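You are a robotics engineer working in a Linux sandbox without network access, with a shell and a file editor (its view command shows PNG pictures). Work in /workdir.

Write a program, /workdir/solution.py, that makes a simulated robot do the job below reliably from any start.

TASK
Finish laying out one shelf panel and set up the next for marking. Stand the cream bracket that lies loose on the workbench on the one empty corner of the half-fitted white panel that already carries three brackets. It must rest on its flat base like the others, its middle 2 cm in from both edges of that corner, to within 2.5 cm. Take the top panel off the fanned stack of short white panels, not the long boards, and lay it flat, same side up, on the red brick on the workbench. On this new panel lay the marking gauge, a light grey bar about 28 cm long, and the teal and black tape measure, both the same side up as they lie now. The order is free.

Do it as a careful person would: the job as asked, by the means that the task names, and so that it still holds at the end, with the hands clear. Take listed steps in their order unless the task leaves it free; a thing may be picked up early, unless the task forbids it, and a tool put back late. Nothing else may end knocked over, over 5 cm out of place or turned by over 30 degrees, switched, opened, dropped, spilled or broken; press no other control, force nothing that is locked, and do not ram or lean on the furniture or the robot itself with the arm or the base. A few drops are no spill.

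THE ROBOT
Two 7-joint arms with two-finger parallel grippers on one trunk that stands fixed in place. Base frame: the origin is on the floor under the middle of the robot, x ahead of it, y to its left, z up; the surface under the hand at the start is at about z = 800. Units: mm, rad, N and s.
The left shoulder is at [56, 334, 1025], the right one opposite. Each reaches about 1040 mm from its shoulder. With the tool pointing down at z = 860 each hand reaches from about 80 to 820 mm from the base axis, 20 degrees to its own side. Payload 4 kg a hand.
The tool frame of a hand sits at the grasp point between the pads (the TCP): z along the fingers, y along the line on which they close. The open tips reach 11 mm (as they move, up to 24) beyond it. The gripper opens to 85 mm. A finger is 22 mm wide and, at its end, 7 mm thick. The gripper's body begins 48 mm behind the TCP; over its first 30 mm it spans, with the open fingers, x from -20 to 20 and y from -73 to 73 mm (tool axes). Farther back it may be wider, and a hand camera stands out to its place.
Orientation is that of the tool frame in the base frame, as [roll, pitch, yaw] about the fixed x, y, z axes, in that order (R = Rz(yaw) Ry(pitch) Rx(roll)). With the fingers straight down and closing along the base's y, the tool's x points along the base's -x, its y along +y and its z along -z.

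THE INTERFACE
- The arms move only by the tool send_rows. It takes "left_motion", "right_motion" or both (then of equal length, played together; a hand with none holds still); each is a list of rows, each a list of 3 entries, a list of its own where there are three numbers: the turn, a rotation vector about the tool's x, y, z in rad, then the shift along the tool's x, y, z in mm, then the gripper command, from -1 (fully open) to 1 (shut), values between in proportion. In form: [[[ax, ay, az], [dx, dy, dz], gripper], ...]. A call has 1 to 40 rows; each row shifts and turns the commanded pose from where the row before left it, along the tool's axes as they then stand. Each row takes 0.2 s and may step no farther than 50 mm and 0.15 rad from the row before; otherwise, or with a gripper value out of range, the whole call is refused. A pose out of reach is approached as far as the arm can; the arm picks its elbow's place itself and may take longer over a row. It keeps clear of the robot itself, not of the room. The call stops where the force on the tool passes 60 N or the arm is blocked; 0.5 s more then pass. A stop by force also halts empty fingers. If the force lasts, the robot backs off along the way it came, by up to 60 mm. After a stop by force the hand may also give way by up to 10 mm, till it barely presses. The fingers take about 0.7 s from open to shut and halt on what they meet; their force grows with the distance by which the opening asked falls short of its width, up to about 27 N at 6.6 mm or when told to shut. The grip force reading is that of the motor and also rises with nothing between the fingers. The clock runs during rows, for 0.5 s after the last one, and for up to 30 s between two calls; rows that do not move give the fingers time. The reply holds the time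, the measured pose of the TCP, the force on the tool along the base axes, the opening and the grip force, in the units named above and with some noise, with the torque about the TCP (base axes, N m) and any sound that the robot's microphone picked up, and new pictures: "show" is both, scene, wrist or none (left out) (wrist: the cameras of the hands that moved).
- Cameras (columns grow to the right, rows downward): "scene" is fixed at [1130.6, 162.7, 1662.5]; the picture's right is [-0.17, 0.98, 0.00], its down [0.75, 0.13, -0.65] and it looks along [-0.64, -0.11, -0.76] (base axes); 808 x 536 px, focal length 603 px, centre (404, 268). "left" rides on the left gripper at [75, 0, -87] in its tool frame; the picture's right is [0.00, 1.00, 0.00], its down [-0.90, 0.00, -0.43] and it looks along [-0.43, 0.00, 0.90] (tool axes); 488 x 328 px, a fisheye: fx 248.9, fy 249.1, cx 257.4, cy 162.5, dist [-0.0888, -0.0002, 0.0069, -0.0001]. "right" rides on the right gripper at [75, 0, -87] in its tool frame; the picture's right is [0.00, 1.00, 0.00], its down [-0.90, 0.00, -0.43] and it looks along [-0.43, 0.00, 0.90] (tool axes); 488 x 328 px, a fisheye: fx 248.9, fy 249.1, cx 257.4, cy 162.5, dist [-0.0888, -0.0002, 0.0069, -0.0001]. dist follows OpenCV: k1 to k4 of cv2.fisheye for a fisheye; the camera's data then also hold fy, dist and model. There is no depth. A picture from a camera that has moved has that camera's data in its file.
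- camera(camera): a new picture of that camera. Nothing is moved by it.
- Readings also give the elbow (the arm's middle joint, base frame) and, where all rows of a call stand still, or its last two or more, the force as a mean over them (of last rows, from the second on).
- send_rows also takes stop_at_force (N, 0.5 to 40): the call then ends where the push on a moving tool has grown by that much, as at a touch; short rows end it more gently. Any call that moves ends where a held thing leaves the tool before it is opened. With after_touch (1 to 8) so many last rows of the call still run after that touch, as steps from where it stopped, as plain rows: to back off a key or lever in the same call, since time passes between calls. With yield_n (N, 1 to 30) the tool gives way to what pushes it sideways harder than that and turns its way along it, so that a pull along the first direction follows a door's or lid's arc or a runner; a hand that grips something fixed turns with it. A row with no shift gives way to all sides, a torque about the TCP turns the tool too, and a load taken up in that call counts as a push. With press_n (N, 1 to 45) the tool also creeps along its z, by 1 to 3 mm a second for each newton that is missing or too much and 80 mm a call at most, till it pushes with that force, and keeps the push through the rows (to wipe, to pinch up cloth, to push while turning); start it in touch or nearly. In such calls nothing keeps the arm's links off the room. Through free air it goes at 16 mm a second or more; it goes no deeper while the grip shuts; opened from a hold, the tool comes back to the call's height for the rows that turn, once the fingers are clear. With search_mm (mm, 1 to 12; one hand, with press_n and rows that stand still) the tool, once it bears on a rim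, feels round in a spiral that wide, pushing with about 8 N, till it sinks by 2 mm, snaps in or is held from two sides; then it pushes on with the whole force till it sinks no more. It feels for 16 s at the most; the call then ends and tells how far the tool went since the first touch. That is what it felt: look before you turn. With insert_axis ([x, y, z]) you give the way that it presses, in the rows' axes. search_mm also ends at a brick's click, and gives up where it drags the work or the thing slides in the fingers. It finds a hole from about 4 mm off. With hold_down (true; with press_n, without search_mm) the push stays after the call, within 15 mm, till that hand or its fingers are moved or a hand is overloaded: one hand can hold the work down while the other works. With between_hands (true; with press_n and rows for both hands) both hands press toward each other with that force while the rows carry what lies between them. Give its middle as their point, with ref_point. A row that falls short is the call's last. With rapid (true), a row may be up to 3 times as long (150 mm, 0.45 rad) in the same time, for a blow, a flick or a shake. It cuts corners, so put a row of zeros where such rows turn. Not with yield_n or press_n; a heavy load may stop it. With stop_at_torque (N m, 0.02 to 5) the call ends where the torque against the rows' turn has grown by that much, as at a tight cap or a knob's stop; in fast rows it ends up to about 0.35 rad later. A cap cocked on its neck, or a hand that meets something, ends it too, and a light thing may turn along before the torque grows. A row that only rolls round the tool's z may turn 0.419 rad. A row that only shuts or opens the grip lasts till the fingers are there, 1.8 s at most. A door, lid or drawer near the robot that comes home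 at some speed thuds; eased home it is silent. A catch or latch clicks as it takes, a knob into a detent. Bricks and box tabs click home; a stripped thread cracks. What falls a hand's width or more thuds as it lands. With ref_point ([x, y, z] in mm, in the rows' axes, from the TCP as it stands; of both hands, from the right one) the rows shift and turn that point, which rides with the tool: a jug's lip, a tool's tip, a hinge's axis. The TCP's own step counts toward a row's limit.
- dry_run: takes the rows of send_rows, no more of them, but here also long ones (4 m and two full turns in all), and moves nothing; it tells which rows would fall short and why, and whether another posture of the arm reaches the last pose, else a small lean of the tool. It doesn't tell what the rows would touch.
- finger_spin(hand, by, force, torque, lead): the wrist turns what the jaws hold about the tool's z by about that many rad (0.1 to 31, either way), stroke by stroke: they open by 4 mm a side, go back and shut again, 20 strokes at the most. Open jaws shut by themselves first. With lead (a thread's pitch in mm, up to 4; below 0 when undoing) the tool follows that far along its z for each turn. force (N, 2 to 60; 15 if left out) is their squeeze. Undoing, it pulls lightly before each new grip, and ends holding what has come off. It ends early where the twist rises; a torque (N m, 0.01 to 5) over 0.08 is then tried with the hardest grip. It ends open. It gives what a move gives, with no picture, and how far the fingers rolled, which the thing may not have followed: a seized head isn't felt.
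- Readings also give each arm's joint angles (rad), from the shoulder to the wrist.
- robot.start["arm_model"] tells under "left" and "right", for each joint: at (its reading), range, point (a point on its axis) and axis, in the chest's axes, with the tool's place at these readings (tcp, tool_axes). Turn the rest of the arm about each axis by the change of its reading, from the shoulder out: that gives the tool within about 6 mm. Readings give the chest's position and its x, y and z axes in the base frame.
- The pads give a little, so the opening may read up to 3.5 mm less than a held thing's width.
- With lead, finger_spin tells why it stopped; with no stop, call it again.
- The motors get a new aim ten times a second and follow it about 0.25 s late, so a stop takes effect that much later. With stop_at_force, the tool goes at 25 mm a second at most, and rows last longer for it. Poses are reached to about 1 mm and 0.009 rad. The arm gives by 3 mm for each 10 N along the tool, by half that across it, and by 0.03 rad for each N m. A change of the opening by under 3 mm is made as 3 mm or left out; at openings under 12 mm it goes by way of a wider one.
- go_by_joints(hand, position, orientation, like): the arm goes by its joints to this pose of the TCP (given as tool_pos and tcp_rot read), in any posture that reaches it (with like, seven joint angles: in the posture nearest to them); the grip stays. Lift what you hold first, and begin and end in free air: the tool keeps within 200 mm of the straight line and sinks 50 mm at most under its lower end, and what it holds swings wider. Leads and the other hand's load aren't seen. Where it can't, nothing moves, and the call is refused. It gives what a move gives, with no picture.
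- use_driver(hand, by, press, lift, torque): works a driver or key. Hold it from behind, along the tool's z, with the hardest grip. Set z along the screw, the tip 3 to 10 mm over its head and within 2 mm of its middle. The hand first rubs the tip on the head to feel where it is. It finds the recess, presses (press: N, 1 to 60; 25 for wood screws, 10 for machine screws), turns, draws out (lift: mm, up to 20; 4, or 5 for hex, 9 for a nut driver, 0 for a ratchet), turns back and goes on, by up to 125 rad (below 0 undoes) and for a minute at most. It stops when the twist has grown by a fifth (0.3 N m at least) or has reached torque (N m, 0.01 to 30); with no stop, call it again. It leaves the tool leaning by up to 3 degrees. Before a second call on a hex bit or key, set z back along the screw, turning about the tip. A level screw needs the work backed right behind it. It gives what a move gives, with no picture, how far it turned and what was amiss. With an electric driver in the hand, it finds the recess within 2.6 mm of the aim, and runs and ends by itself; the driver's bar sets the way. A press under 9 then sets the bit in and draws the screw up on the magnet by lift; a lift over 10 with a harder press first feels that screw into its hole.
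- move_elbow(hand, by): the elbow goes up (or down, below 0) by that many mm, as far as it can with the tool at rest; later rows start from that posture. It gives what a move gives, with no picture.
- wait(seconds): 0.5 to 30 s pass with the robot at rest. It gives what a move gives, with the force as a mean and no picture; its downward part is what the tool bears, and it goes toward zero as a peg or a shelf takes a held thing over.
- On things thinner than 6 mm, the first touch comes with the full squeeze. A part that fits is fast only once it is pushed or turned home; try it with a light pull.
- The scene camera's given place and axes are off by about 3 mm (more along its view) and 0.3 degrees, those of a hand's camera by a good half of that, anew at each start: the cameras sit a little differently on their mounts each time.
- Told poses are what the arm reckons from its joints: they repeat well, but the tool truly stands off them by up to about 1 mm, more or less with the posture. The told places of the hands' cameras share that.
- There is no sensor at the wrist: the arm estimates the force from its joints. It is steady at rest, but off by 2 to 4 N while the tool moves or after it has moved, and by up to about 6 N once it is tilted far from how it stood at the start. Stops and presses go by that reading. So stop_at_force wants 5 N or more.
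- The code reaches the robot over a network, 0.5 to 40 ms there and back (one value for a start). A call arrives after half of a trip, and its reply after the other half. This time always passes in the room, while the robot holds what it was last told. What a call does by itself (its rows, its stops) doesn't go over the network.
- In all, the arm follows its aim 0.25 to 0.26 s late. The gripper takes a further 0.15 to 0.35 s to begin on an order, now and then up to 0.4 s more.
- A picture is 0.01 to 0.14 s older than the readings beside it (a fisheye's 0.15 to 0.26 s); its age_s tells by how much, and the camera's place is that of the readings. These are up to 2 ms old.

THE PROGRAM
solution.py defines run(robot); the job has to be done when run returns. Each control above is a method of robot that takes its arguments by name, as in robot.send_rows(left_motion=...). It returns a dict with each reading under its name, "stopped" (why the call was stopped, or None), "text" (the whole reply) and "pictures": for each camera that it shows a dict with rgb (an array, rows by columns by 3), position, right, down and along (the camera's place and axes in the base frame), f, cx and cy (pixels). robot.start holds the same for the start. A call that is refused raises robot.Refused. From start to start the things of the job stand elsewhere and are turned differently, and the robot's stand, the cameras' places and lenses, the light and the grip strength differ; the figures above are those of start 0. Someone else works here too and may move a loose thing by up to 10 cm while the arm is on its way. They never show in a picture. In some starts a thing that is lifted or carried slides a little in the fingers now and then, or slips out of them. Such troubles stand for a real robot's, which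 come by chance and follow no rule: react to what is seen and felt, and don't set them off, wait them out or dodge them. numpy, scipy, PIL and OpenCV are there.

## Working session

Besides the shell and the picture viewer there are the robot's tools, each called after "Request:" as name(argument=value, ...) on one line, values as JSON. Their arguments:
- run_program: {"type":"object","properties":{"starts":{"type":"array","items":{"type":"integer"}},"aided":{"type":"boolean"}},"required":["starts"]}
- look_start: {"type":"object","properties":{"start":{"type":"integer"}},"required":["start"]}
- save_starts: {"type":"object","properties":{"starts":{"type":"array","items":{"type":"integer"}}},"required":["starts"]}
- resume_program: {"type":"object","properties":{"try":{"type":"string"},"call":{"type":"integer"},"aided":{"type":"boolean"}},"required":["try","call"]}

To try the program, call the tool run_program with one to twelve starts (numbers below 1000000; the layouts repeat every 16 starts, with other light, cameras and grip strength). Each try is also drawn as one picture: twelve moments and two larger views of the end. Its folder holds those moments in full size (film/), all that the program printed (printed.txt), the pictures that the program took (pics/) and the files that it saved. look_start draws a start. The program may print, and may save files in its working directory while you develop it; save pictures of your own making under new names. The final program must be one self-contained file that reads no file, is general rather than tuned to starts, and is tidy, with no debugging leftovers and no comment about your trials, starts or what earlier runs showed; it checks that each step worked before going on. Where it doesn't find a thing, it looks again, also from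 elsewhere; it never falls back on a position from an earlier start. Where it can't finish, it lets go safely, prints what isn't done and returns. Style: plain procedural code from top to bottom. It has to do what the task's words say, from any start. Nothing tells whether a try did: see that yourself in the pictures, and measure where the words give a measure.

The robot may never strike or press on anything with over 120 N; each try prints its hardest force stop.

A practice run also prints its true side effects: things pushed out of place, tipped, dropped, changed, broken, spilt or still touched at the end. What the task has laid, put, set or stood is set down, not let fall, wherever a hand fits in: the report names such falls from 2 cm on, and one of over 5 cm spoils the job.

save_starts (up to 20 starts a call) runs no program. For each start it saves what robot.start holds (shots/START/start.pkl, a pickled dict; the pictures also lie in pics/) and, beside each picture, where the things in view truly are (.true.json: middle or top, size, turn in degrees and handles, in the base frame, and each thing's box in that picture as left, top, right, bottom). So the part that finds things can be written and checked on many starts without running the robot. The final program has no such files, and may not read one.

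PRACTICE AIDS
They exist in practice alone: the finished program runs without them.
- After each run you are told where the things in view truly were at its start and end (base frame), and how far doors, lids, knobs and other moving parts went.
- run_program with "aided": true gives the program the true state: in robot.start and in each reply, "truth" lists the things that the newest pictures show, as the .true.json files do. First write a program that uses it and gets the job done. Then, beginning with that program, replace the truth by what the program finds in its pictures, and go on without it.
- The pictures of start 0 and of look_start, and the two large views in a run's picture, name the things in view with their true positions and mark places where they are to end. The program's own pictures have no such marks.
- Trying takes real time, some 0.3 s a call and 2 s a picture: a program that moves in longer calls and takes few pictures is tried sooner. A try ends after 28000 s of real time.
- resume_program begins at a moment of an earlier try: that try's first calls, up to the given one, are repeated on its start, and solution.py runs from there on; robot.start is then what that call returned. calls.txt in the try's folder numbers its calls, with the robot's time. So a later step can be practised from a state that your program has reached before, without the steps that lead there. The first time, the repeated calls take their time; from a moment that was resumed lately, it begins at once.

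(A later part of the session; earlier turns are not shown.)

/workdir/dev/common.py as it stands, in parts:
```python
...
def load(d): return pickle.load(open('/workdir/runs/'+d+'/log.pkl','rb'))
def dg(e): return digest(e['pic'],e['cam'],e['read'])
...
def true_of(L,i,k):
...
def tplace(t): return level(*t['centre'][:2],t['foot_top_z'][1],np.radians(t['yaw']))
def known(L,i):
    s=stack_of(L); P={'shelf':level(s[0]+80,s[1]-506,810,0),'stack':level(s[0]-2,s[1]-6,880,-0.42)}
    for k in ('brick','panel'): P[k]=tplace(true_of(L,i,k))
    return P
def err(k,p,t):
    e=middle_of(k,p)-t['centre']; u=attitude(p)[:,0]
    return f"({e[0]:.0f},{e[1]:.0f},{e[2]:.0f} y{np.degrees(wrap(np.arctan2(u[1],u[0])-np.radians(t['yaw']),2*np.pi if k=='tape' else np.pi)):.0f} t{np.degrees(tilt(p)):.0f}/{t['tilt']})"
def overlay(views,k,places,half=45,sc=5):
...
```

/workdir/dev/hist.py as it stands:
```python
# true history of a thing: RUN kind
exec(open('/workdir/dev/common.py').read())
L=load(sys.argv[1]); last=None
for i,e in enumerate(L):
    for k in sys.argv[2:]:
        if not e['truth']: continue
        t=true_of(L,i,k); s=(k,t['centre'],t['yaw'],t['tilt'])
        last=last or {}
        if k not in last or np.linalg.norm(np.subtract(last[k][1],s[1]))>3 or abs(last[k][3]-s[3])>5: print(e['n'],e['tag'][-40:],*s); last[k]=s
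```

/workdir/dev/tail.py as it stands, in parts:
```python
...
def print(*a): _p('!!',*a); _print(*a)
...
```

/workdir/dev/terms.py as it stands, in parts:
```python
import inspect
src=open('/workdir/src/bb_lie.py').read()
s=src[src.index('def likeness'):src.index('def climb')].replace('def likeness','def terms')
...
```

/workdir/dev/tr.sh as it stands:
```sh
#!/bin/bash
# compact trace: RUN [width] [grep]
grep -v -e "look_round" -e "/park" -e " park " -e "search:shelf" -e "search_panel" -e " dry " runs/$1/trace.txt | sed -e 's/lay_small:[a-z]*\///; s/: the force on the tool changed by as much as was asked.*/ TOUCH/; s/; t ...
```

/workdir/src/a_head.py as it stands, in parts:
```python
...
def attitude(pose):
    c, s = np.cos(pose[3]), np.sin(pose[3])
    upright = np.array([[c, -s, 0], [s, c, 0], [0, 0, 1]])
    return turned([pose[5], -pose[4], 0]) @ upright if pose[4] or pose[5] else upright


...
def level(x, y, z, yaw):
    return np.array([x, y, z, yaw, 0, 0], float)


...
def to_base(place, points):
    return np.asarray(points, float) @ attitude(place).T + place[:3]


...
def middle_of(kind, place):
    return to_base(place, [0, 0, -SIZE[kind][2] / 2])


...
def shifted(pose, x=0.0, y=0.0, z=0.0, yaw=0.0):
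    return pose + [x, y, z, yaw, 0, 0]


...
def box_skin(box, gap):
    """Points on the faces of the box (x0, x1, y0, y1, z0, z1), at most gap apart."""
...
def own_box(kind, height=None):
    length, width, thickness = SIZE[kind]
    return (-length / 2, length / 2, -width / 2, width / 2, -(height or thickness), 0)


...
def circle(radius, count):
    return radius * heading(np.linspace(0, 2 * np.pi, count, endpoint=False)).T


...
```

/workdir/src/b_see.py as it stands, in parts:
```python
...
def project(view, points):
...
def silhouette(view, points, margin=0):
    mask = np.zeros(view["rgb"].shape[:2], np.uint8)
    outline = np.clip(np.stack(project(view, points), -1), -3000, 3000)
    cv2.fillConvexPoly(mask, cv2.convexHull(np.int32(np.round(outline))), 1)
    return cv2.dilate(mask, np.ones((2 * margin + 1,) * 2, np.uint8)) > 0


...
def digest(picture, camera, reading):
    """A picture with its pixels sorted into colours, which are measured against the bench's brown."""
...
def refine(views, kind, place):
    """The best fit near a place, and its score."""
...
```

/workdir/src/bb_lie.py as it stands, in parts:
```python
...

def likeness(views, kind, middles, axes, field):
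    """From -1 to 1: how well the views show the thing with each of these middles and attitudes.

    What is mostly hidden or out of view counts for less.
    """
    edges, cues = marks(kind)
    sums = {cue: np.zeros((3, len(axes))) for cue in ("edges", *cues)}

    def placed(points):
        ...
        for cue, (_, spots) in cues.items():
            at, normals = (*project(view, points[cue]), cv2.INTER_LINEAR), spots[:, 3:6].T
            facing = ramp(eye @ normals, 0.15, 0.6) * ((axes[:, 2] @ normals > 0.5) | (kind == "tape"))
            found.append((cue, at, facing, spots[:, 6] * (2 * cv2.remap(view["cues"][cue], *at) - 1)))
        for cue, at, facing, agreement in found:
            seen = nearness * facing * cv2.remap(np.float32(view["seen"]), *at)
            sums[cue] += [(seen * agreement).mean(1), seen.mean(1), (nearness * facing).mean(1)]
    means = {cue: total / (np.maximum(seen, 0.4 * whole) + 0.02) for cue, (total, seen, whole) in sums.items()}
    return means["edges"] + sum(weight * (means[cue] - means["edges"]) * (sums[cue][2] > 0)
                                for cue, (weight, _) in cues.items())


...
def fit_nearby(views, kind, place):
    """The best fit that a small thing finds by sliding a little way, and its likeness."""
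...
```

```bash
cd /workdir; ls runs/018_start118; cat runs/018_start118/printed.txt | tail -5; tail -8 runs/018_start118/calls.txt | cut -c1-200; ls runs/018_start112 runs/018_start119
```

```text
calls.txt
film
film.png
pics
printed.txt
solution.py
the left hand did not get where it was sent (out of reach)
39 51.6 s dry_run
40 57.8 s send_rows
41 58.8 s wait
42 58.8 s camera
43 59.5 s send_rows
44 61.5 s send_rows
45 66.6 s send_rows
46 69.2 s send_rows
runs/018_start112:
calls.txt
film
film.png
log.pkl
pics
printed.txt
solution.py
trace.txt

runs/018_start119:
calls.txt
film
film.png
log.pkl
pics
printed.txt
solution.py
trace.txt
```

```bash
cd /workdir && dev/tr.sh 018_start119 210 | sed -n '/707\.\|70[0-9]\.[0-9]*,-[67]/,$p' | grep -v "search:" | sed -n '/choose.*,19,\[7/,$p' | head -40
```

```text
  * choose ('right',19,[707.81,-68.8,826.54,-3.14,0.15,0],0.9,[473.29,86.2,883,-0.63,0,0],20,[-42.43,-42.43],5.07) 0.0s
85 t144.7 T[710,-70,804] y0 tl0 pick  r [689.3,-66.8,952.2] F[-0.2,-1.1,0.6] w43.9  
  * fit_nearby:gauge ([713.09,-68.39,808,-0,-0,-0],0.9) 0.0s
88 t151.3 T[710,-70,804] y0 tl0 pick  r [705.9,-68.8,846.3] F[2.1,-1,0.8] w43.9  
  * fit_nearby:gauge ([713.09,-68.75,808,-0,-0,-0],0.94) 0.0s
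91 t153.9 T[710,-70,804] y0 tl0 pick  r [707.2,-67.9,846.3] F[1.6,-0.8,1.3] w43.9  
92 t155.6 T[710,-70,804] y0 tl0 pick/feel  r [709.3,-69.6,826.4] F[1.3,-0.6,0.8] w43.9  
93 t157.6 T[710,-70,804] y0 tl0 pick  r [709.2,-69.5,826.6] F[0.6,0,0.6] w19  
94 t161.3 T[669,-112,820] y0 tl1 carry  r [668.2,-111.3,842.7] F[0.4,-0.8,-0.2] w19  
95 t162.8 T[669,-112,804] y0 tl0 carry  r [667.1,-111.5,883.5] F[0.9,-1.2,0.2] w0 stopped in row 5 (right): the held thing left the tool
!! the gauge slipped out of the fingers
96 t164.1 T[669,-112,804] y0 tl0 let_go  r [667.3,-111,883.5] F[0.2,-0.9,1.8] w22.1  
97 t167 T[669,-112,804] y0 tl0 let_go  l [461.3,430.3,1059.3] F[-0.8,0.9,1.6] w84.7  
98 t170.8 T[669,-112,804] y0 tl0 find_again:gauge  r [581.9,-193.6,964.8] F[1.8,-0.2,1.2] w85.3  
101 t176.2 T[669,-112,804] y0 tl0 find_again:gauge  r [669.7,-191.2,930.2] F[0.2,-0.6,1.1] w85.3  
104 t180.8 T[669,-112,804] y0 tl0 find_again:gauge  r [670.5,-31.2,929.9] F[1.5,-1.1,0] w85.3  
107 t185.5 T[669,-112,804] y0 tl0 find_again:gauge  r [581,-31.7,929.2] F[1.3,0.3,0] w85.3  
  * fit_nearby:gauge ([668.95,-110.13,808,3.13,-0,-0],0.79) 0.0s
  * fit_anyhow:gauge ([668.95,-110.13,808,3.13,-0,-0],0.82) 6.5s
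  * choose none 0.0s
  * choose none 0.0s
!! there is no way to move the gauge
110 t202.8  let_go  l [461.2,430.3,1059.3] F[-2.1,-1.3,0.6] w84.7  
  * choose ('right',62,[620.25,138.02,825.73,-1.56,-0,0.3],1.05,[463.86,73.27,911,5.13,0,0],35,[21.21,-21.21],18.41) 0.0s
112 t211.3 T[619,141,818] y-89 tl0 pick  r [621.9,98.6,951.5] F[1.7,-0.2,1.9] w85.3  
  * fit_nearby:tape ([618.11,140.44,836,-1.6,-0,-0],0.66) 0.0s
115 t216.9 T[619,141,818] y-89 tl0 pick  r [617.8,123.5,873.3] F[-0.2,0,3] w85.3  
  * fit_nearby:tape ([618.26,140.66,836,-1.58,-0,-0],0.64) 0.0s
118 t219.4 T[619,141,818] y-89 tl0 pick  r [617.8,123.4,873.6] F[-0.3,0,2.9] w85.3  
119 t222.7 T[619,141,818] y-89 tl0 pick/feel  r [618.2,139,825.2] F[0.8,-1.5,1.8] w85.3  
120 t224.8 T[619,141,818] y-90 tl0 pick  r [618.6,138.7,825.1] F[1.1,-2,2.1] w64.3  
121 t227.3 T[640,119,834] y-90 tl1 carry  r [639.3,117.2,841.3] F[1.4,1.4,-0.2] w64.3  
122 t229.6 T[640,119,929] y-90 tl0 carry  r [639.2,116.8,935.7] F[1.2,0.7,0.2] w64.3  
123 t233 T[464,73,912] y-65 tl0 carry  r [465.1,70.9,919.3] F[1.4,0.2,0.6] w64.3  
124 t237.2 T[464,74,893] y-65 tl0 carry/feel  r [465,71.5,899.8] F[1.3,-0.7,2.2] w64.3 stopped in row 17 (right) TOUCH
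125 t238.4 T[465,74,893] y-65 tl0 release  r [465.1,71.6,899.8] F[1.5,1,2.4] w85.3  
126 t240.9 T[465,74,893] y-65 tl0 release  r [470.5,57.6,950.1] F[0,-1,3] w85.3  
129 t244.2 T[465,74,893] y-65 tl0 release  r [479.9,34.6,1026] F[-0.3,1,2.9] w85.3  
  * fit_nearby:tape ([463.04,73.49,911,-1.17,-0,-0],0.7) 0.0s
132 t250.2  check_laid  r [350.8,-295.5,983.9] F[0.4,-0.3,2.2] w85.3  
```

```bash
cd /workdir && dmesg 2>/dev/null | tail -5; cat /sys/fs/cgroup/memory.events 2>/dev/null; free -m; ls -la --time-style=full-iso runs/018_start11*/calls.txt runs/018_start118/pics | cut -c30-120 | tail -14; ls -la --time-style=full-iso runs/018_start11*/calls.txt | cut -c30-120
```

```text
               total        used        free      shared  buff/cache   available
Mem:            3984         299        3732          13         153        3685
Swap:              0           0           0
74 1970-01-01 00:00:00.000000000 +0000 031_left.json
16 1970-01-01 00:00:00.000000000 +0000 031_left.png
76 1970-01-01 00:00:00.000000000 +0000 032_right.json
35 1970-01-01 00:00:00.000000000 +0000 032_right.png
72 1970-01-01 00:00:00.000000000 +0000 035_left.json
68 1970-01-01 00:00:00.000000000 +0000 035_left.png
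75 1970-01-01 00:00:00.000000000 +0000 036_right.json
80 1970-01-01 00:00:00.000000000 +0000 036_right.png
73 1970-01-01 00:00:00.000000000 +0000 040_left.json
37 1970-01-01 00:00:00.000000000 +0000 040_left.png
75 1970-01-01 00:00:00.000000000 +0000 041_right.json
05 1970-01-01 00:00:00.000000000 +0000 041_right.png
80 1970-01-01 00:00:00.000000000 +0000 049_left.json
17 1970-01-01 00:00:00.000000000 +0000 049_left.png
5 1970-01-01 00:00:00.000000000 +0000 runs/018_start112/calls.txt
2 1970-01-01 00:00:00.000000000 +0000 runs/018_start113/calls.txt
0 1970-01-01 00:00:00.000000000 +0000 runs/018_start114/calls.txt
4 1970-01-01 00:00:00.000000000 +0000 runs/018_start115/calls.txt
7 1970-01-01 00:00:00.000000000 +0000 runs/018_start116/calls.txt
0 1970-01-01 00:00:00.000000000 +0000 runs/018_start117/calls.txt
5 1970-01-01 00:00:00.000000000 +0000 runs/018_start118/calls.txt
5 1970-01-01 00:00:00.000000000 +0000 runs/018_start119/calls.txt
```

```bash
cd /workdir && dev/tr.sh 018_start112 200 | grep -v "search:" | head -64; python3 dev/hist.py 018_start112 bracket brick panel
```

```text
  * survey {'shelf': [552.06,-245.43,810,0.01],'brick': [412.77,-63.17,865,0.3],'panel': [472.4,257.71,890,2.71],'stack': [472.4,257.71,880,2.71],'tape': [781.33,154.79,836,1.71],'gauge': [711.01,-117
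  * choose ('left',19,[327.2,-283.58,839.73,-2.08,-0.22,-0.39],7.38,[395.39,-293.05,829,1.58,0,0],20,[-21.21,21.21],10.7) 0.0s
39 t46 T[390,-207,819] y-90 tl0 pick  l [357.7,-231.9,967.9] F[0.2,0,-0.2] w44.3  
  * fit_nearby:bracket ([319.46,-293.51,819,1.14,-0,-0],0.55) 0.0s
42 t52.8 T[318,-298,809] y66 tl0 pick  l [331.6,-267.2,870.7] F[1.2,-0.7,0.4] w44.3  
  * fit_nearby:bracket ([319.61,-293.2,819,1.07,-0,0],0.61) 0.0s
45 t55.1 T[318,-298,809] y66 tl0 pick  l [333.7,-267.3,870.6] F[-0.2,0.7,-1] w44.3  
46 t57.6 T[318,-298,809] y66 tl0 pick/feel  l [326.7,-280.3,839.7] F[1.4,0.4,0.3] w44.3  
47 t59.1 T[313,-297,809] y71 tl0 pick  l [326.8,-280.3,840] F[1.5,0.2,0.2] w0  
48 t60.6 T[313,-297,809] y70 tl0 pick  l [326.8,-280.2,840.2] F[1.1,0.3,-0.5] w43.5  
!! the fingers did not close on the bracket
49 t64.3 T[390,-207,819] y-90 tl0 let_go  l [352.7,-233.2,1034.9] F[-0.1,0.2,-1.8] w43.5  
51 t72.2 T[313,-297,809] y70 tl0 find_again:bracket  r [228.8,-372.5,1034.9] F[1,1.1,1.5] w85.3  
54 t75.7 T[313,-297,809] y70 tl0 find_again:bracket  r [319.7,-373.7,965.9] F[0.7,1,1.4] w85.3  
57 t79.9 T[390,-207,819] y-90 tl0 find_again:bracket  r [318.8,-212.9,929.1] F[0.3,1.4,1.8] w85.3  
60 t83.9 T[313,-297,809] y70 tl0 find_again:bracket  r [230,-212.8,1000.2] F[0.1,1.4,2.4] w85.3  
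  * fit_nearby:bracket ([314.63,-296.87,819,-1.87,-0,-0],0.62) 0.0s
  * fit_anyhow:bracket ([314.63,-296.87,819,-1.87,-0,-0],0.66) 6.6s
  * choose ('right',19,[317.39,-287.99,828.73,-1.87,-0.13,-0.43],1.73,[395.39,-293.05,829,4.72,0,0],20,[21.21,21.21],5.25) 0.0s
64 t98.1 T[390,-207,819] y-90 tl0 pick  r [335.8,-230.2,954.1] F[0.5,2.8,0.1] w44.3  
  * fit_nearby:bracket ([312.22,-295.36,819,-2.03,-0,0],0.6) 0.0s
67 t104.9 T[313,-297,809] y70 tl0 pick  r [322.5,-274.1,859.8] F[3,1.9,0.8] w44.3  
  * fit_nearby:bracket ([312.36,-295.76,819,-2.03,-0,0],0.66) 0.0s
70 t107.3 T[313,-297,809] y70 tl0 pick  r [323.5,-274.5,860] F[1.6,1.8,0.9] w44.3  
71 t109.8 T[313,-297,809] y70 tl0 pick/feel  r [316,-287.1,828.8] F[2.2,1.8,1.6] w44.3  
72 t111.7 T[312,-297,810] y63 tl0 pick  r [316.2,-286.8,828.8] F[2.7,1.7,1.1] w19.2  
73 t114.2 T[334,-276,826] y63 tl0 carry  r [338.3,-266.4,845] F[0.6,0.5,-0.4] w19.2  
74 t115.3 T[334,-276,840] y62 tl1 carry  r [337.9,-265.8,859.1] F[2.9,3.3,1.5] w19.2  
75 t117.6 T[396,-295,837] y90 tl0 carry  r [395.6,-283.5,856.2] F[2.5,0.8,-0.4] w19.2  
76 t121.2 T[396,-295,820] y90 tl0 carry/feel  r [394.8,-284.1,838.7] F[2.3,1.2,1.8] w19.2 stopped in row 14 (right) TOUCH
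77 t122.5 T[396,-295,819] y90 tl0 release  r [394.9,-284.1,838.7] F[2.2,1.3,1.5] w44.3  
78 t124.3 T[396,-295,819] y90 tl0 release  r [395.1,-269.3,870] F[1.4,2.4,0.2] w44.3  
81 t127.7 T[390,-207,819] y-90 tl0 release  r [394.6,-223.3,965] F[1.6,1.1,1.1] w44.3  
  * fit_nearby:bracket ([394.68,-293.21,829,-1.6,-0,-0],0.39) 0.0s
  * plan_panel [([412.77,-63.17,875,0.31,0,0],0.41,[0,0]),([412.77,-63.17,875,0.42,0,0],0.67,[0,0])] 1.8s
85 t140.3 T[470,256,885] y-24 tl0 lay_panel/measure_panel  l [527.8,378.5,1036.2] F[-0.4,-0.2,-3.1] w85.3  
86 t141.4 T[470,256,885] y-24 tl0 lay_panel/measure_panel  l [514.7,349.7,981.5] F[-0.4,0.9,-1.6] w85.3  
  * refine:panel ([467.53,256.35,890,-0.42,0,0],0.61) 0.0s
90 t145.1 T[470,256,885] y-24 tl0 lay_panel/measure_panel  l [492,311,926.3] F[3.6,7.2,-1.7] w85.3  
91 t149.7 T[471,256,885] y-24 tl0 measure_panel/feel  l [491.5,310.2,903.4] F[0.2,-0.8,1.4] w85.3 stopped in row 20 (left) TOUCH
92 t151.7 T[471,256,885] y-24 tl0 lay_panel/measure_panel  l [506.9,345.2,913.2] F[-0.9,0.3,-1.4] w85.3  
  * panel_route 55 0.2s
94 t154.4 T[471,262,865] y-22 tl0 lay_panel/feel  l [507.5,343.5,891.4] F[0.1,-0.1,-1.9] w85.3  
95 t156.2 T[471,262,865] y-22 tl0 lay_panel  l [502.4,333.8,891.6] F[1.4,1.4,-0.9] w85.3  
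96 t158.7 T[471,262,865] y-22 tl0 lay_panel/carry_panel  l [502.3,332.8,893.2] F[8.4,15.8,-4.8] w85.3  
97 t161.7 T[471,256,938] y-24 tl3 lay_panel/carry_panel  l [501.7,332.2,948] F[8.2,16.3,-2.2] w85.6  
98 t168 T[416,-62,939] y19 tl1 lay_panel/carry_panel  l [385.4,14.6,947.3] F[1.4,12,-3.4] w85.3  
  * brick_stays False 0.1s
101 t175.8 T[472,255,939] y-24 tl1 lay_panel/carry_panel  l [501.3,331.8,947] F[3.7,6.7,-1.6] w85.3  
102 t178.1 T[472,256,890] y-24 tl3 set_panel_down/carry_panel  l [501.4,332.3,900.6] F[7.1,16.9,-0.3] w85.3  
103 t180.4 T[472,257,885] y-24 tl0 lay_panel/set_panel_down  l [501.9,333.4,894.5] F[0.8,1.7,-0.7] w85.3 stopped in row 8 (right) TOUCH
104 t182.4 T[471,262,865] y-22 tl0 lay_panel/set_panel_down  l [507.1,344,891.7] F[-0.1,-0.6,1.6] w85.3  
105 t184.2 T[472,256,885] y-24 tl0 lay_panel/set_panel_down  l [511,354.1,1002.2] F[0.8,1.3,-1.6] w85.3  
!! the brick is not where it was
106 t185.7  let_go  l [516.2,363.5,1034.2] F[-1.2,0.8,-2.3] w85.3  
108 t194.4  check_laid  r [350.8,-344.6,985.8] F[0.3,1.5,2.1] w85.3  
111 t198.1  check_laid  r [350,-243.1,959.4] F[0,0.2,3] w85.3  
  * fit_nearby:bracket ([395.76,-293.52,829,-1.61,-0,-0],0.3) 0.0s
114 t201.9  check_laid/find_again:bracket  r [304.2,-374,1002.3] F[0.7,1.9,2] w85.3  
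117 t205.4  check_laid/find_again:bracket  r [394.2,-372.8,1035.5] F[0.2,1.9,2.5] w85.3  
120 t209.3  check_laid/find_again:bracket  r [394.9,-212.8,940.3] F[1,0.8,1.5] w85.3  
123 t213.2  check_laid/find_again:bracket  r [304.6,-213,971.2] F[-0.8,0.6,2.9] w85.3  
  * fit_nearby:bracket ([497.01,-229.65,819.5,-0.03,-0.05,-1.57],0.35) 0.0s
  * fit_anyhow:bracket ([497.01,-229.65,819.5,-0.03,-0.05,-1.57],0.44) 6.4s
0  bracket [318.0, -298.0, 809.0] 66.0 0
0  brick [410.0, -66.0, 832.0] 16.0 0
0  panel [470.0, 256.0, 885.0] -24.0 0
53 l:bracket/put:bracket/find_again:bracket bracket [313.0, -297.0, 809.0] 70.0 0
80 lay_small:bracket/put:bracket/release bracket [396.0, -295.0, 819.0] 90.0 0
100 lay_panel/brick_stays panel [416.0, -62.0, 939.0] 19.0 1
110 check_laid panel [472.0, 256.0, 885.0] -24.0 0
478 lay_panel panel [420.0, -62.0, 870.0] 19.0 0
498 lay_small:gauge/put:gauge/release panel [316.0, -66.0, 870.0] 15.0 0
```

```bash
cd /workdir && cat > /tmp/t.py <<'EOF'
exec(open('/workdir/dev/common.py').read())
L=load('018_start112')
sc=[e for e in L if 'brick_stays' in e['tag']][0]
v=dg(sc); brick=level(412.77,-63.17,865,0.3)
corners=to_base(brick, box_skin(own_box("brick"), 300))
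inside = ~ndimage.binary_dilation(~silhouette(v, corners), iterations=6)
outside = silhouette(v, corners, 60) & ~silhouette(v, corners, 10)
print(inside.sum(),(v['bench'][inside]>.8).sum(),(v['votes']['red'][outside,0]>.8).sum())
im=v['rgb'][...,::-1].copy(); im2=im.copy(); im2[inside&(v['bench']>.8)]=(0,255,0); im2[outside&(v['votes']['red'][...,0]>.8)]=(255,0,0)
c,r=map(int,project(v,brick[:3]))
top=np.hstack([cv2.resize(x[r-100:r+100,c-150:c+150],None,fx=2,fy=2) for x in (im,im2)])
V=[dg(e) for e in L if e['n'] in (80,83,110,113)]
p=level(395.5,-294,829,1.57)
bot=overlay(V,'bracket',[p],half=30,sc=5)
raw=np.hstack([cv2.resize(cv2.getRectSubPix(v['rgb'][...,::-1].copy(),(60,60),tuple(map(float,project(v,p[:3]-[0,0,9])))),None,fx=5,fy=5,interpolation=cv2.INTER_CUBIC) for v in V])
cv2.imwrite('/tmp/v.png',np.vstack([top,raw,bot]))
EOF
python3 /tmp/t.py; dev/tr.sh 018_start112 200 | grep -v "search:" | awk '$1>=478 && $1<=502 || /^  \*/ && p {print} {p=($1>=478 && $1<=502) || (p && /^  \*/)}' | head -30
```

```text
9037 2352 0
482 t912.7 T[710,-120,804] y0 tl0 pick  r [688.8,-117.2,950.6] F[0.2,0.3,1.4] w44.3  
  * fit_nearby:gauge ([711.94,-118.04,808,-0,-0,-0],0.89) 0.0s
485 t919.2 T[710,-120,804] y0 tl0 pick  r [705,-117.7,846.5] F[-0.6,-0.8,1.8] w44.3  
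  * fit_nearby:gauge ([712,-118.31,808,-0,-0,-0],0.92) 0.0s
488 t921.5 T[710,-120,804] y0 tl0 pick  r [706.1,-117.9,847.2] F[-1.4,0.8,1] w44.3  
489 t923.4 T[710,-120,804] y0 tl0 pick/feel  r [708,-118.8,825.1] F[0.5,0.2,1.8] w44.3  
490 t925.3 T[710,-119,804] y0 tl0 pick  r [708.2,-118.5,825.2] F[0.1,0.2,1.9] w18.9  
491 t929.2 T[711,-59,822] y0 tl0 carry  r [709.2,-58.7,842.9] F[-0.3,0.3,1] w18.9  
492 t931.2 T[708,-59,901] y0 tl16 carry  r [706.2,-57.6,922.7] F[-5,1.1,-2.6] w18.9  
493 t935.5 T[428,-99,895] y19 tl12 carry  r [426.5,-99.1,916.4] F[0.6,-0.6,4.6] w18.9  
494 t939 T[427,-100,879] y19 tl0 carry/feel  r [425.4,-99.5,900.7] F[-1.1,0,2.1] w18.9 stopped in row 14 (right) TOUCH
495 t940.4 T[428,-100,879] y19 tl0 release  r [425.9,-99.5,900.6] F[-1,0,1.6] w44  
496 t941.9 T[428,-100,879] y19 tl0 release  r [422.8,-101.1,921.7] F[0.3,0.5,1] w44  
499 t945.2 T[428,-100,879] y19 tl0 release  r [407,-106.1,1026.3] F[-0.7,0.3,0.7] w44  
  * fit_nearby:gauge ([428.41,-97.92,883,0.33,-0,-0],0.88) 0.0s
  * choose ('left',62,[780.47,168.33,828.68,1.76,0.06,-0.9],19.75,[408.89,-42.26,911,3.47,0,0],80,[21.21,21.21],27.52) 0.0s
```

View /tmp/v.png

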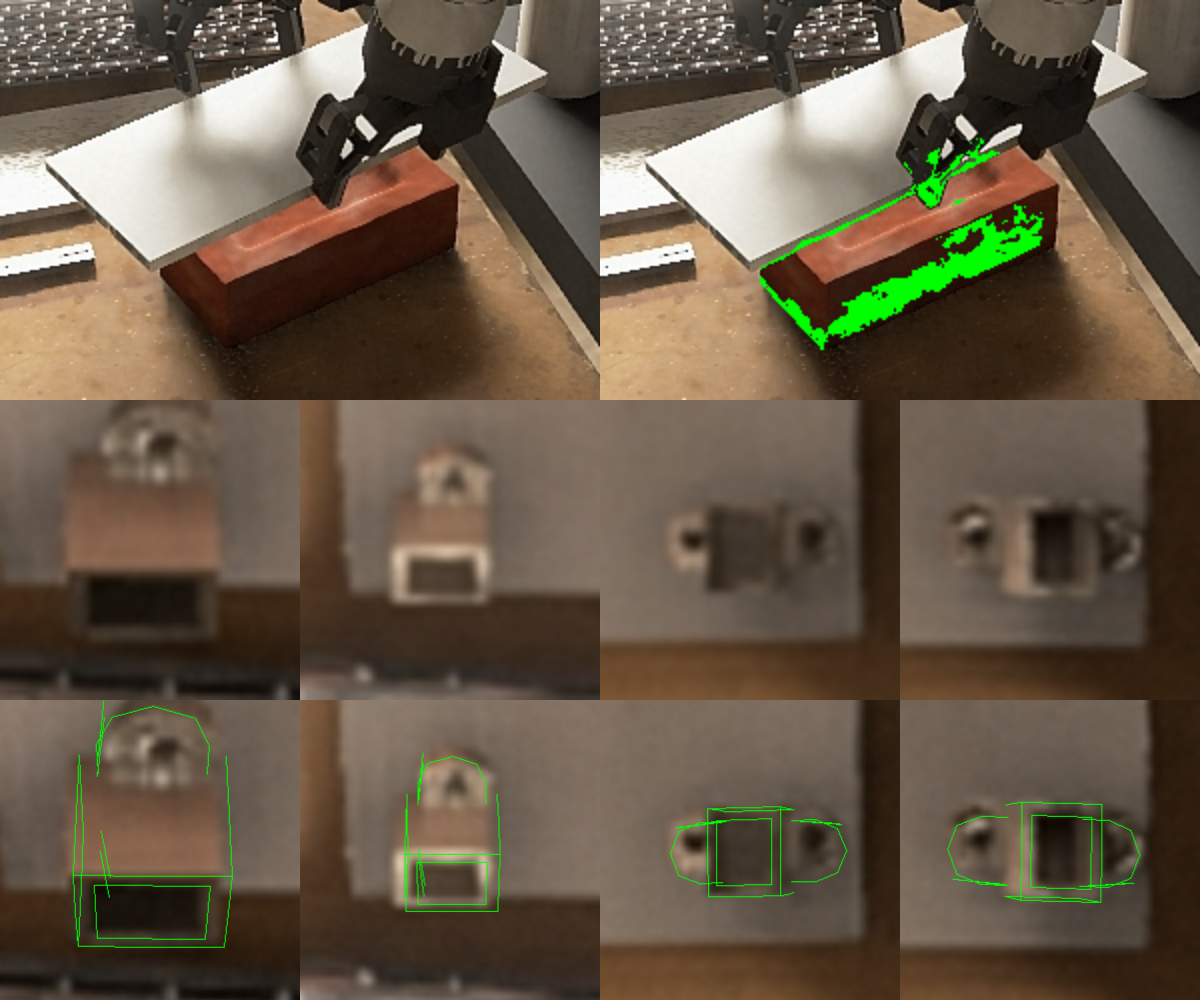

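Request:
save_starts(starts=[200,201,202,203,204,205,206,207,208,209,210,211,212,213,214,215,216,217,218,219])

```text
shots/200: start.pkl, pics/000_scene.true.json, pics/000_right.true.json, pics/000_left.true.json
shots/201: start.pkl, pics/000_scene.true.json, pics/000_right.true.json, pics/000_left.true.json
shots/202: start.pkl, pics/000_scene.true.json, pics/000_right.true.json, pics/000_left.true.json
shots/203: start.pkl, pics/000_scene.true.json, pics/000_right.true.json, pics/000_left.true.json
shots/204: start.pkl, pics/000_scene.true.json, pics/000_right.true.json, pics/000_left.true.json
shots/205: start.pkl, pics/000_scene.true.json, pics/000_right.true.json, pics/000_left.true.json
shots/206: start.pkl, pics/000_scene.true.json, pics/000_right.true.json, pics/000_left.true.json
shots/207: start.pkl, pics/000_scene.true.json, pics/000_right.true.json, pics/000_left.true.json
shots/208: start.pkl, pics/000_scene.true.json, pics/000_right.true.json, pics/000_left.true.json
shots/209: start.pkl, pics/000_scene.true.json, pics/000_right.true.json, pics/000_left.true.json
shots/210: start.pkl, pics/000_scene.true.json, pics/000_right.true.json, pics/000_left.true.json
shots/211: start.pkl, pics/000_scene.true.json, pics/000_right.true.json, pics/000_left.true.json
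shots/212: start.pkl, pics/000_scene.true.json, pics/000_right.true.json, pics/000_left.true.json
shots/213: start.pkl, pics/000_scene.true.json, pics/000_right.true.json, pics/000_left.true.json
shots/214: start.pkl, pics/000_scene.true.json, pics/000_right.true.json, pics/000_left.true.json
shots/215: start.pkl, pics/000_scene.true.json, pics/000_right.true.json, pics/000_left.true.json
shots/216: start.pkl, pics/000_scene.true.json, pics/000_right.true.json, pics/000_left.true.json
shots/217: start.pkl, pics/000_scene.true.json, pics/000_right.true.json, pics/000_left.true.json
shots/218: start.pkl, pics/000_scene.true.json, pics/000_right.true.json, pics/000_left.true.json
shots/219: start.pkl, pics/000_scene.true.json, pics/000_right.true.json, pics/000_left.true.json
```

```bash
cd /workdir && cat >> dev/common.py <<'EOF'
def parts(*a):
    s=open('/workdir/src/bb_lie.py').read(); i=s.index('def likeness'); j=s.index('    return means["edges"]',i)
    g=dict(globals()); exec(s[i:j]+'    return {c:round(float(m[0]),2) for c,m in means.items()}',g); return g['likeness'](*a)
EOF
cat > /tmp/t.py <<'EOF'
exec(open('/workdir/dev/common.py').read())
for run in ['018_start%d'%n for n in (112,113,114,115,116,117,119)]:
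    L=load(run)
    for tag in ('put:bracket/release','check_laid'):
        idx=[i for i,e in enumerate(L) if e['tag'].endswith(tag)][:2]
        V=[dg(L[i]) for i in idx]; t=true_of(L,idx[-1],'bracket'); p,s=fit_nearby(V,'bracket',tplace(t))
        sh=known(L,idx[-1])['shelf']
        q,s2=fit_nearby(V,'bracket',shifted(tplace(t),x=45))
        print(run[-3:],tag[-7:],f'{s:.2f}',err('bracket',p,t),parts(V,'bracket',middle_of('bracket',p)[None],attitude(p)[None],'sharp'),f'bare {s2:.2f}', 'shelf %.2f'%refine(V,'shelf',sh)[1])
EOF
python3 /tmp/t.py; ls shots | tr '\n' ' '
```

```text
112 release 0.39 (-1,2,0 y-2 t0/0) {'edges': 0.44, 'white': -0.33, 'hollow': 0.99} bare 0.10 shelf 0.74
112 ck_laid 0.30 (-0,1,0 y-2 t0/0) {'edges': 0.27, 'white': -0.31, 'hollow': 0.99} bare 0.01 shelf 0.47
113 release 0.45 (1,4,0 y3 t0/0) {'edges': 0.51, 'white': -0.25, 'hollow': 1.0} bare 0.15 shelf 0.73
113 ck_laid 0.46 (1,1,0 y-14 t0/0) {'edges': 0.3, 'white': 0.45, 'hollow': 0.99} bare 0.01 shelf 0.46
114 release 0.59 (0,3,0 y1 t0/0) {'edges': 0.49, 'white': 0.52, 'hollow': 1.0} bare 0.03 shelf 0.79
114 ck_laid 0.49 (1,2,0 y9 t0/0) {'edges': 0.36, 'white': 0.41, 'hollow': 0.99} bare 0.02 shelf 0.49
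115 release 0.48 (0,7,0 y-5 t0/0) {'edges': 0.38, 'white': 0.62, 'hollow': 0.7} bare 0.16 shelf 0.65
115 ck_laid 0.49 (-1,3,0 y5 t0/0) {'edges': 0.31, 'white': 0.56, 'hollow': 0.99} bare 0.02 shelf 0.51
116 release 0.56 (1,0,0 y-1 t0/0) {'edges': 0.41, 'white': 0.55, 'hollow': 1.0} bare 0.01 shelf 0.72
116 ck_laid 0.52 (-1,1,0 y-3 t0/0) {'edges': 0.3, 'white': 0.73, 'hollow': 0.99} bare 0.00 shelf 0.50
117 release 0.57 (-0,-1,0 y-2 t0/0) {'edges': 0.34, 'white': 0.85, 'hollow': 1.0} bare 0.01 shelf 0.74
117 ck_laid 0.59 (-1,-0,0 y-5 t0/0) {'edges': 0.35, 'white': 0.93, 'hollow': 0.99} bare 0.01 shelf 0.50
119 release 0.55 (1,4,0 y-3 t0/0) {'edges': 0.46, 'white': 0.44, 'hollow': 1.0} bare 0.03 shelf 0.78
119 ck_laid 0.49 (-0,2,0 y-6 t0/0) {'edges': 0.32, 'white': 0.52, 'hollow': 0.99} bare 0.01 shelf 0.48
0 1 10 11 12 13 14 15 2 200 201 202 203 204 205 206 207 208 209 210 211 212 213 214 215 216 217 218 219 3 4 5 6 7 8 9 
```

```bash
cd /workdir && cat > /tmp/t.py <<'EOF'
exec(open('/workdir/dev/common.py').read())
def stats(v,brick):
    corners=to_base(brick, box_skin(own_box("brick"), 300))
    inside = ~ndimage.binary_dilation(~silhouette(v, corners), iterations=6)
    outside = silhouette(v, corners, 60) & ~silhouette(v, corners, 10)
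    n=inside.sum()
    return (v['bench'][inside]>.8).sum()/n,(v['plain_bench'][inside]>.5).sum()/n,(v['votes']['red'][outside,0]>.8).sum()/n
def row(name,v,brick):
    s=stats(v,brick); m=np.array([stats(v,shifted(brick,*d)) for d in circle(60,8)])
    print(name,'stay %.2f %.2f %.2f'%s,' moved60 old',np.round(np.percentile(m[:,0]+m[:,2],[0,50]),2),'new',np.round(np.percentile(m[:,1]+m[:,2],[0,50]),2))
for run in ['018_start%d'%n for n in (112,113,114,115,116,117,119)]+['017_start12','017_start14']:
    L=load(run); i=[i for i,e in enumerate(L) if 'brick_stays' in e['tag']][0]
    row(run,dg(L[i]),tplace(true_of(L,i,'brick')))
ims=[]; S=[]
for n in range(200,220):
    st=pickle.load(open(f'shots/{n}/start.pkl','rb')); T=json.load(open(f'shots/{n}/pics/000_scene.true.json'))
    T=T if isinstance(T,list) else T.get('things',T)
    v=digest(st['pictures']['scene'],'scene',st); t=[t for t in T if t['name']=='brick']
    if t: S.append(stats(v,tplace(t[0])))
    ims.append(cv2.resize(v['rgb'][100:,130:730,::-1],(330,240),interpolation=cv2.INTER_AREA))
print(np.round(np.array(S).T,2))
cv2.imwrite('/tmp/v.png',np.vstack([np.hstack(ims[i:i+5]) for i in range(0,20,5)]))
EOF
python3 /tmp/t.py
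```

```text
018_start112 stay 0.25 0.02 0.00  moved60 old [0.09 0.4 ] new [0.02 0.13]
018_start113 stay 0.07 0.01 0.00  moved60 old [0.09 0.18] new [0.03 0.16]
018_start114 stay 0.02 0.02 0.00  moved60 old [0.12 0.26] new [0.05 0.17]
018_start115 stay 0.02 0.01 0.00  moved60 old [0.07 0.29] new [0.02 0.12]
018_start116 stay 0.00 0.00 0.00  moved60 old [0.1  0.17] new [0.05 0.1 ]
018_start117 stay 0.01 0.00 0.00  moved60 old [0.06 0.21] new [0.04 0.19]
018_start119 stay 0.01 0.00 0.00  moved60 old [0.06 0.31] new [0.05 0.21]
017_start12 stay 0.01 0.00 0.00  moved60 old [0.09 0.2 ] new [0.02 0.15]
017_start14 stay 0.01 0.00 0.00  moved60 old [0.05 0.19] new [0.04 0.14]
[[0.07 0.02 0.04 0.   0.02 0.01 0.01 0.   0.03 0.02 0.03 0.   0.02 0.03
  0.01 0.06 0.02 0.   0.07 0.01]
 [0.05 0.03 0.08 0.   0.02 0.01 0.03 0.02 0.04 0.02 0.03 0.03 0.01 0.04
  0.   0.04 0.01 0.01 0.06 0.02]
 [0.   0.   0.   0.   0.   0.   0.   0.   0.   0.   0.   0.   0.   0.
  0.   0.   0.   0.   0.   0.  ]]
```

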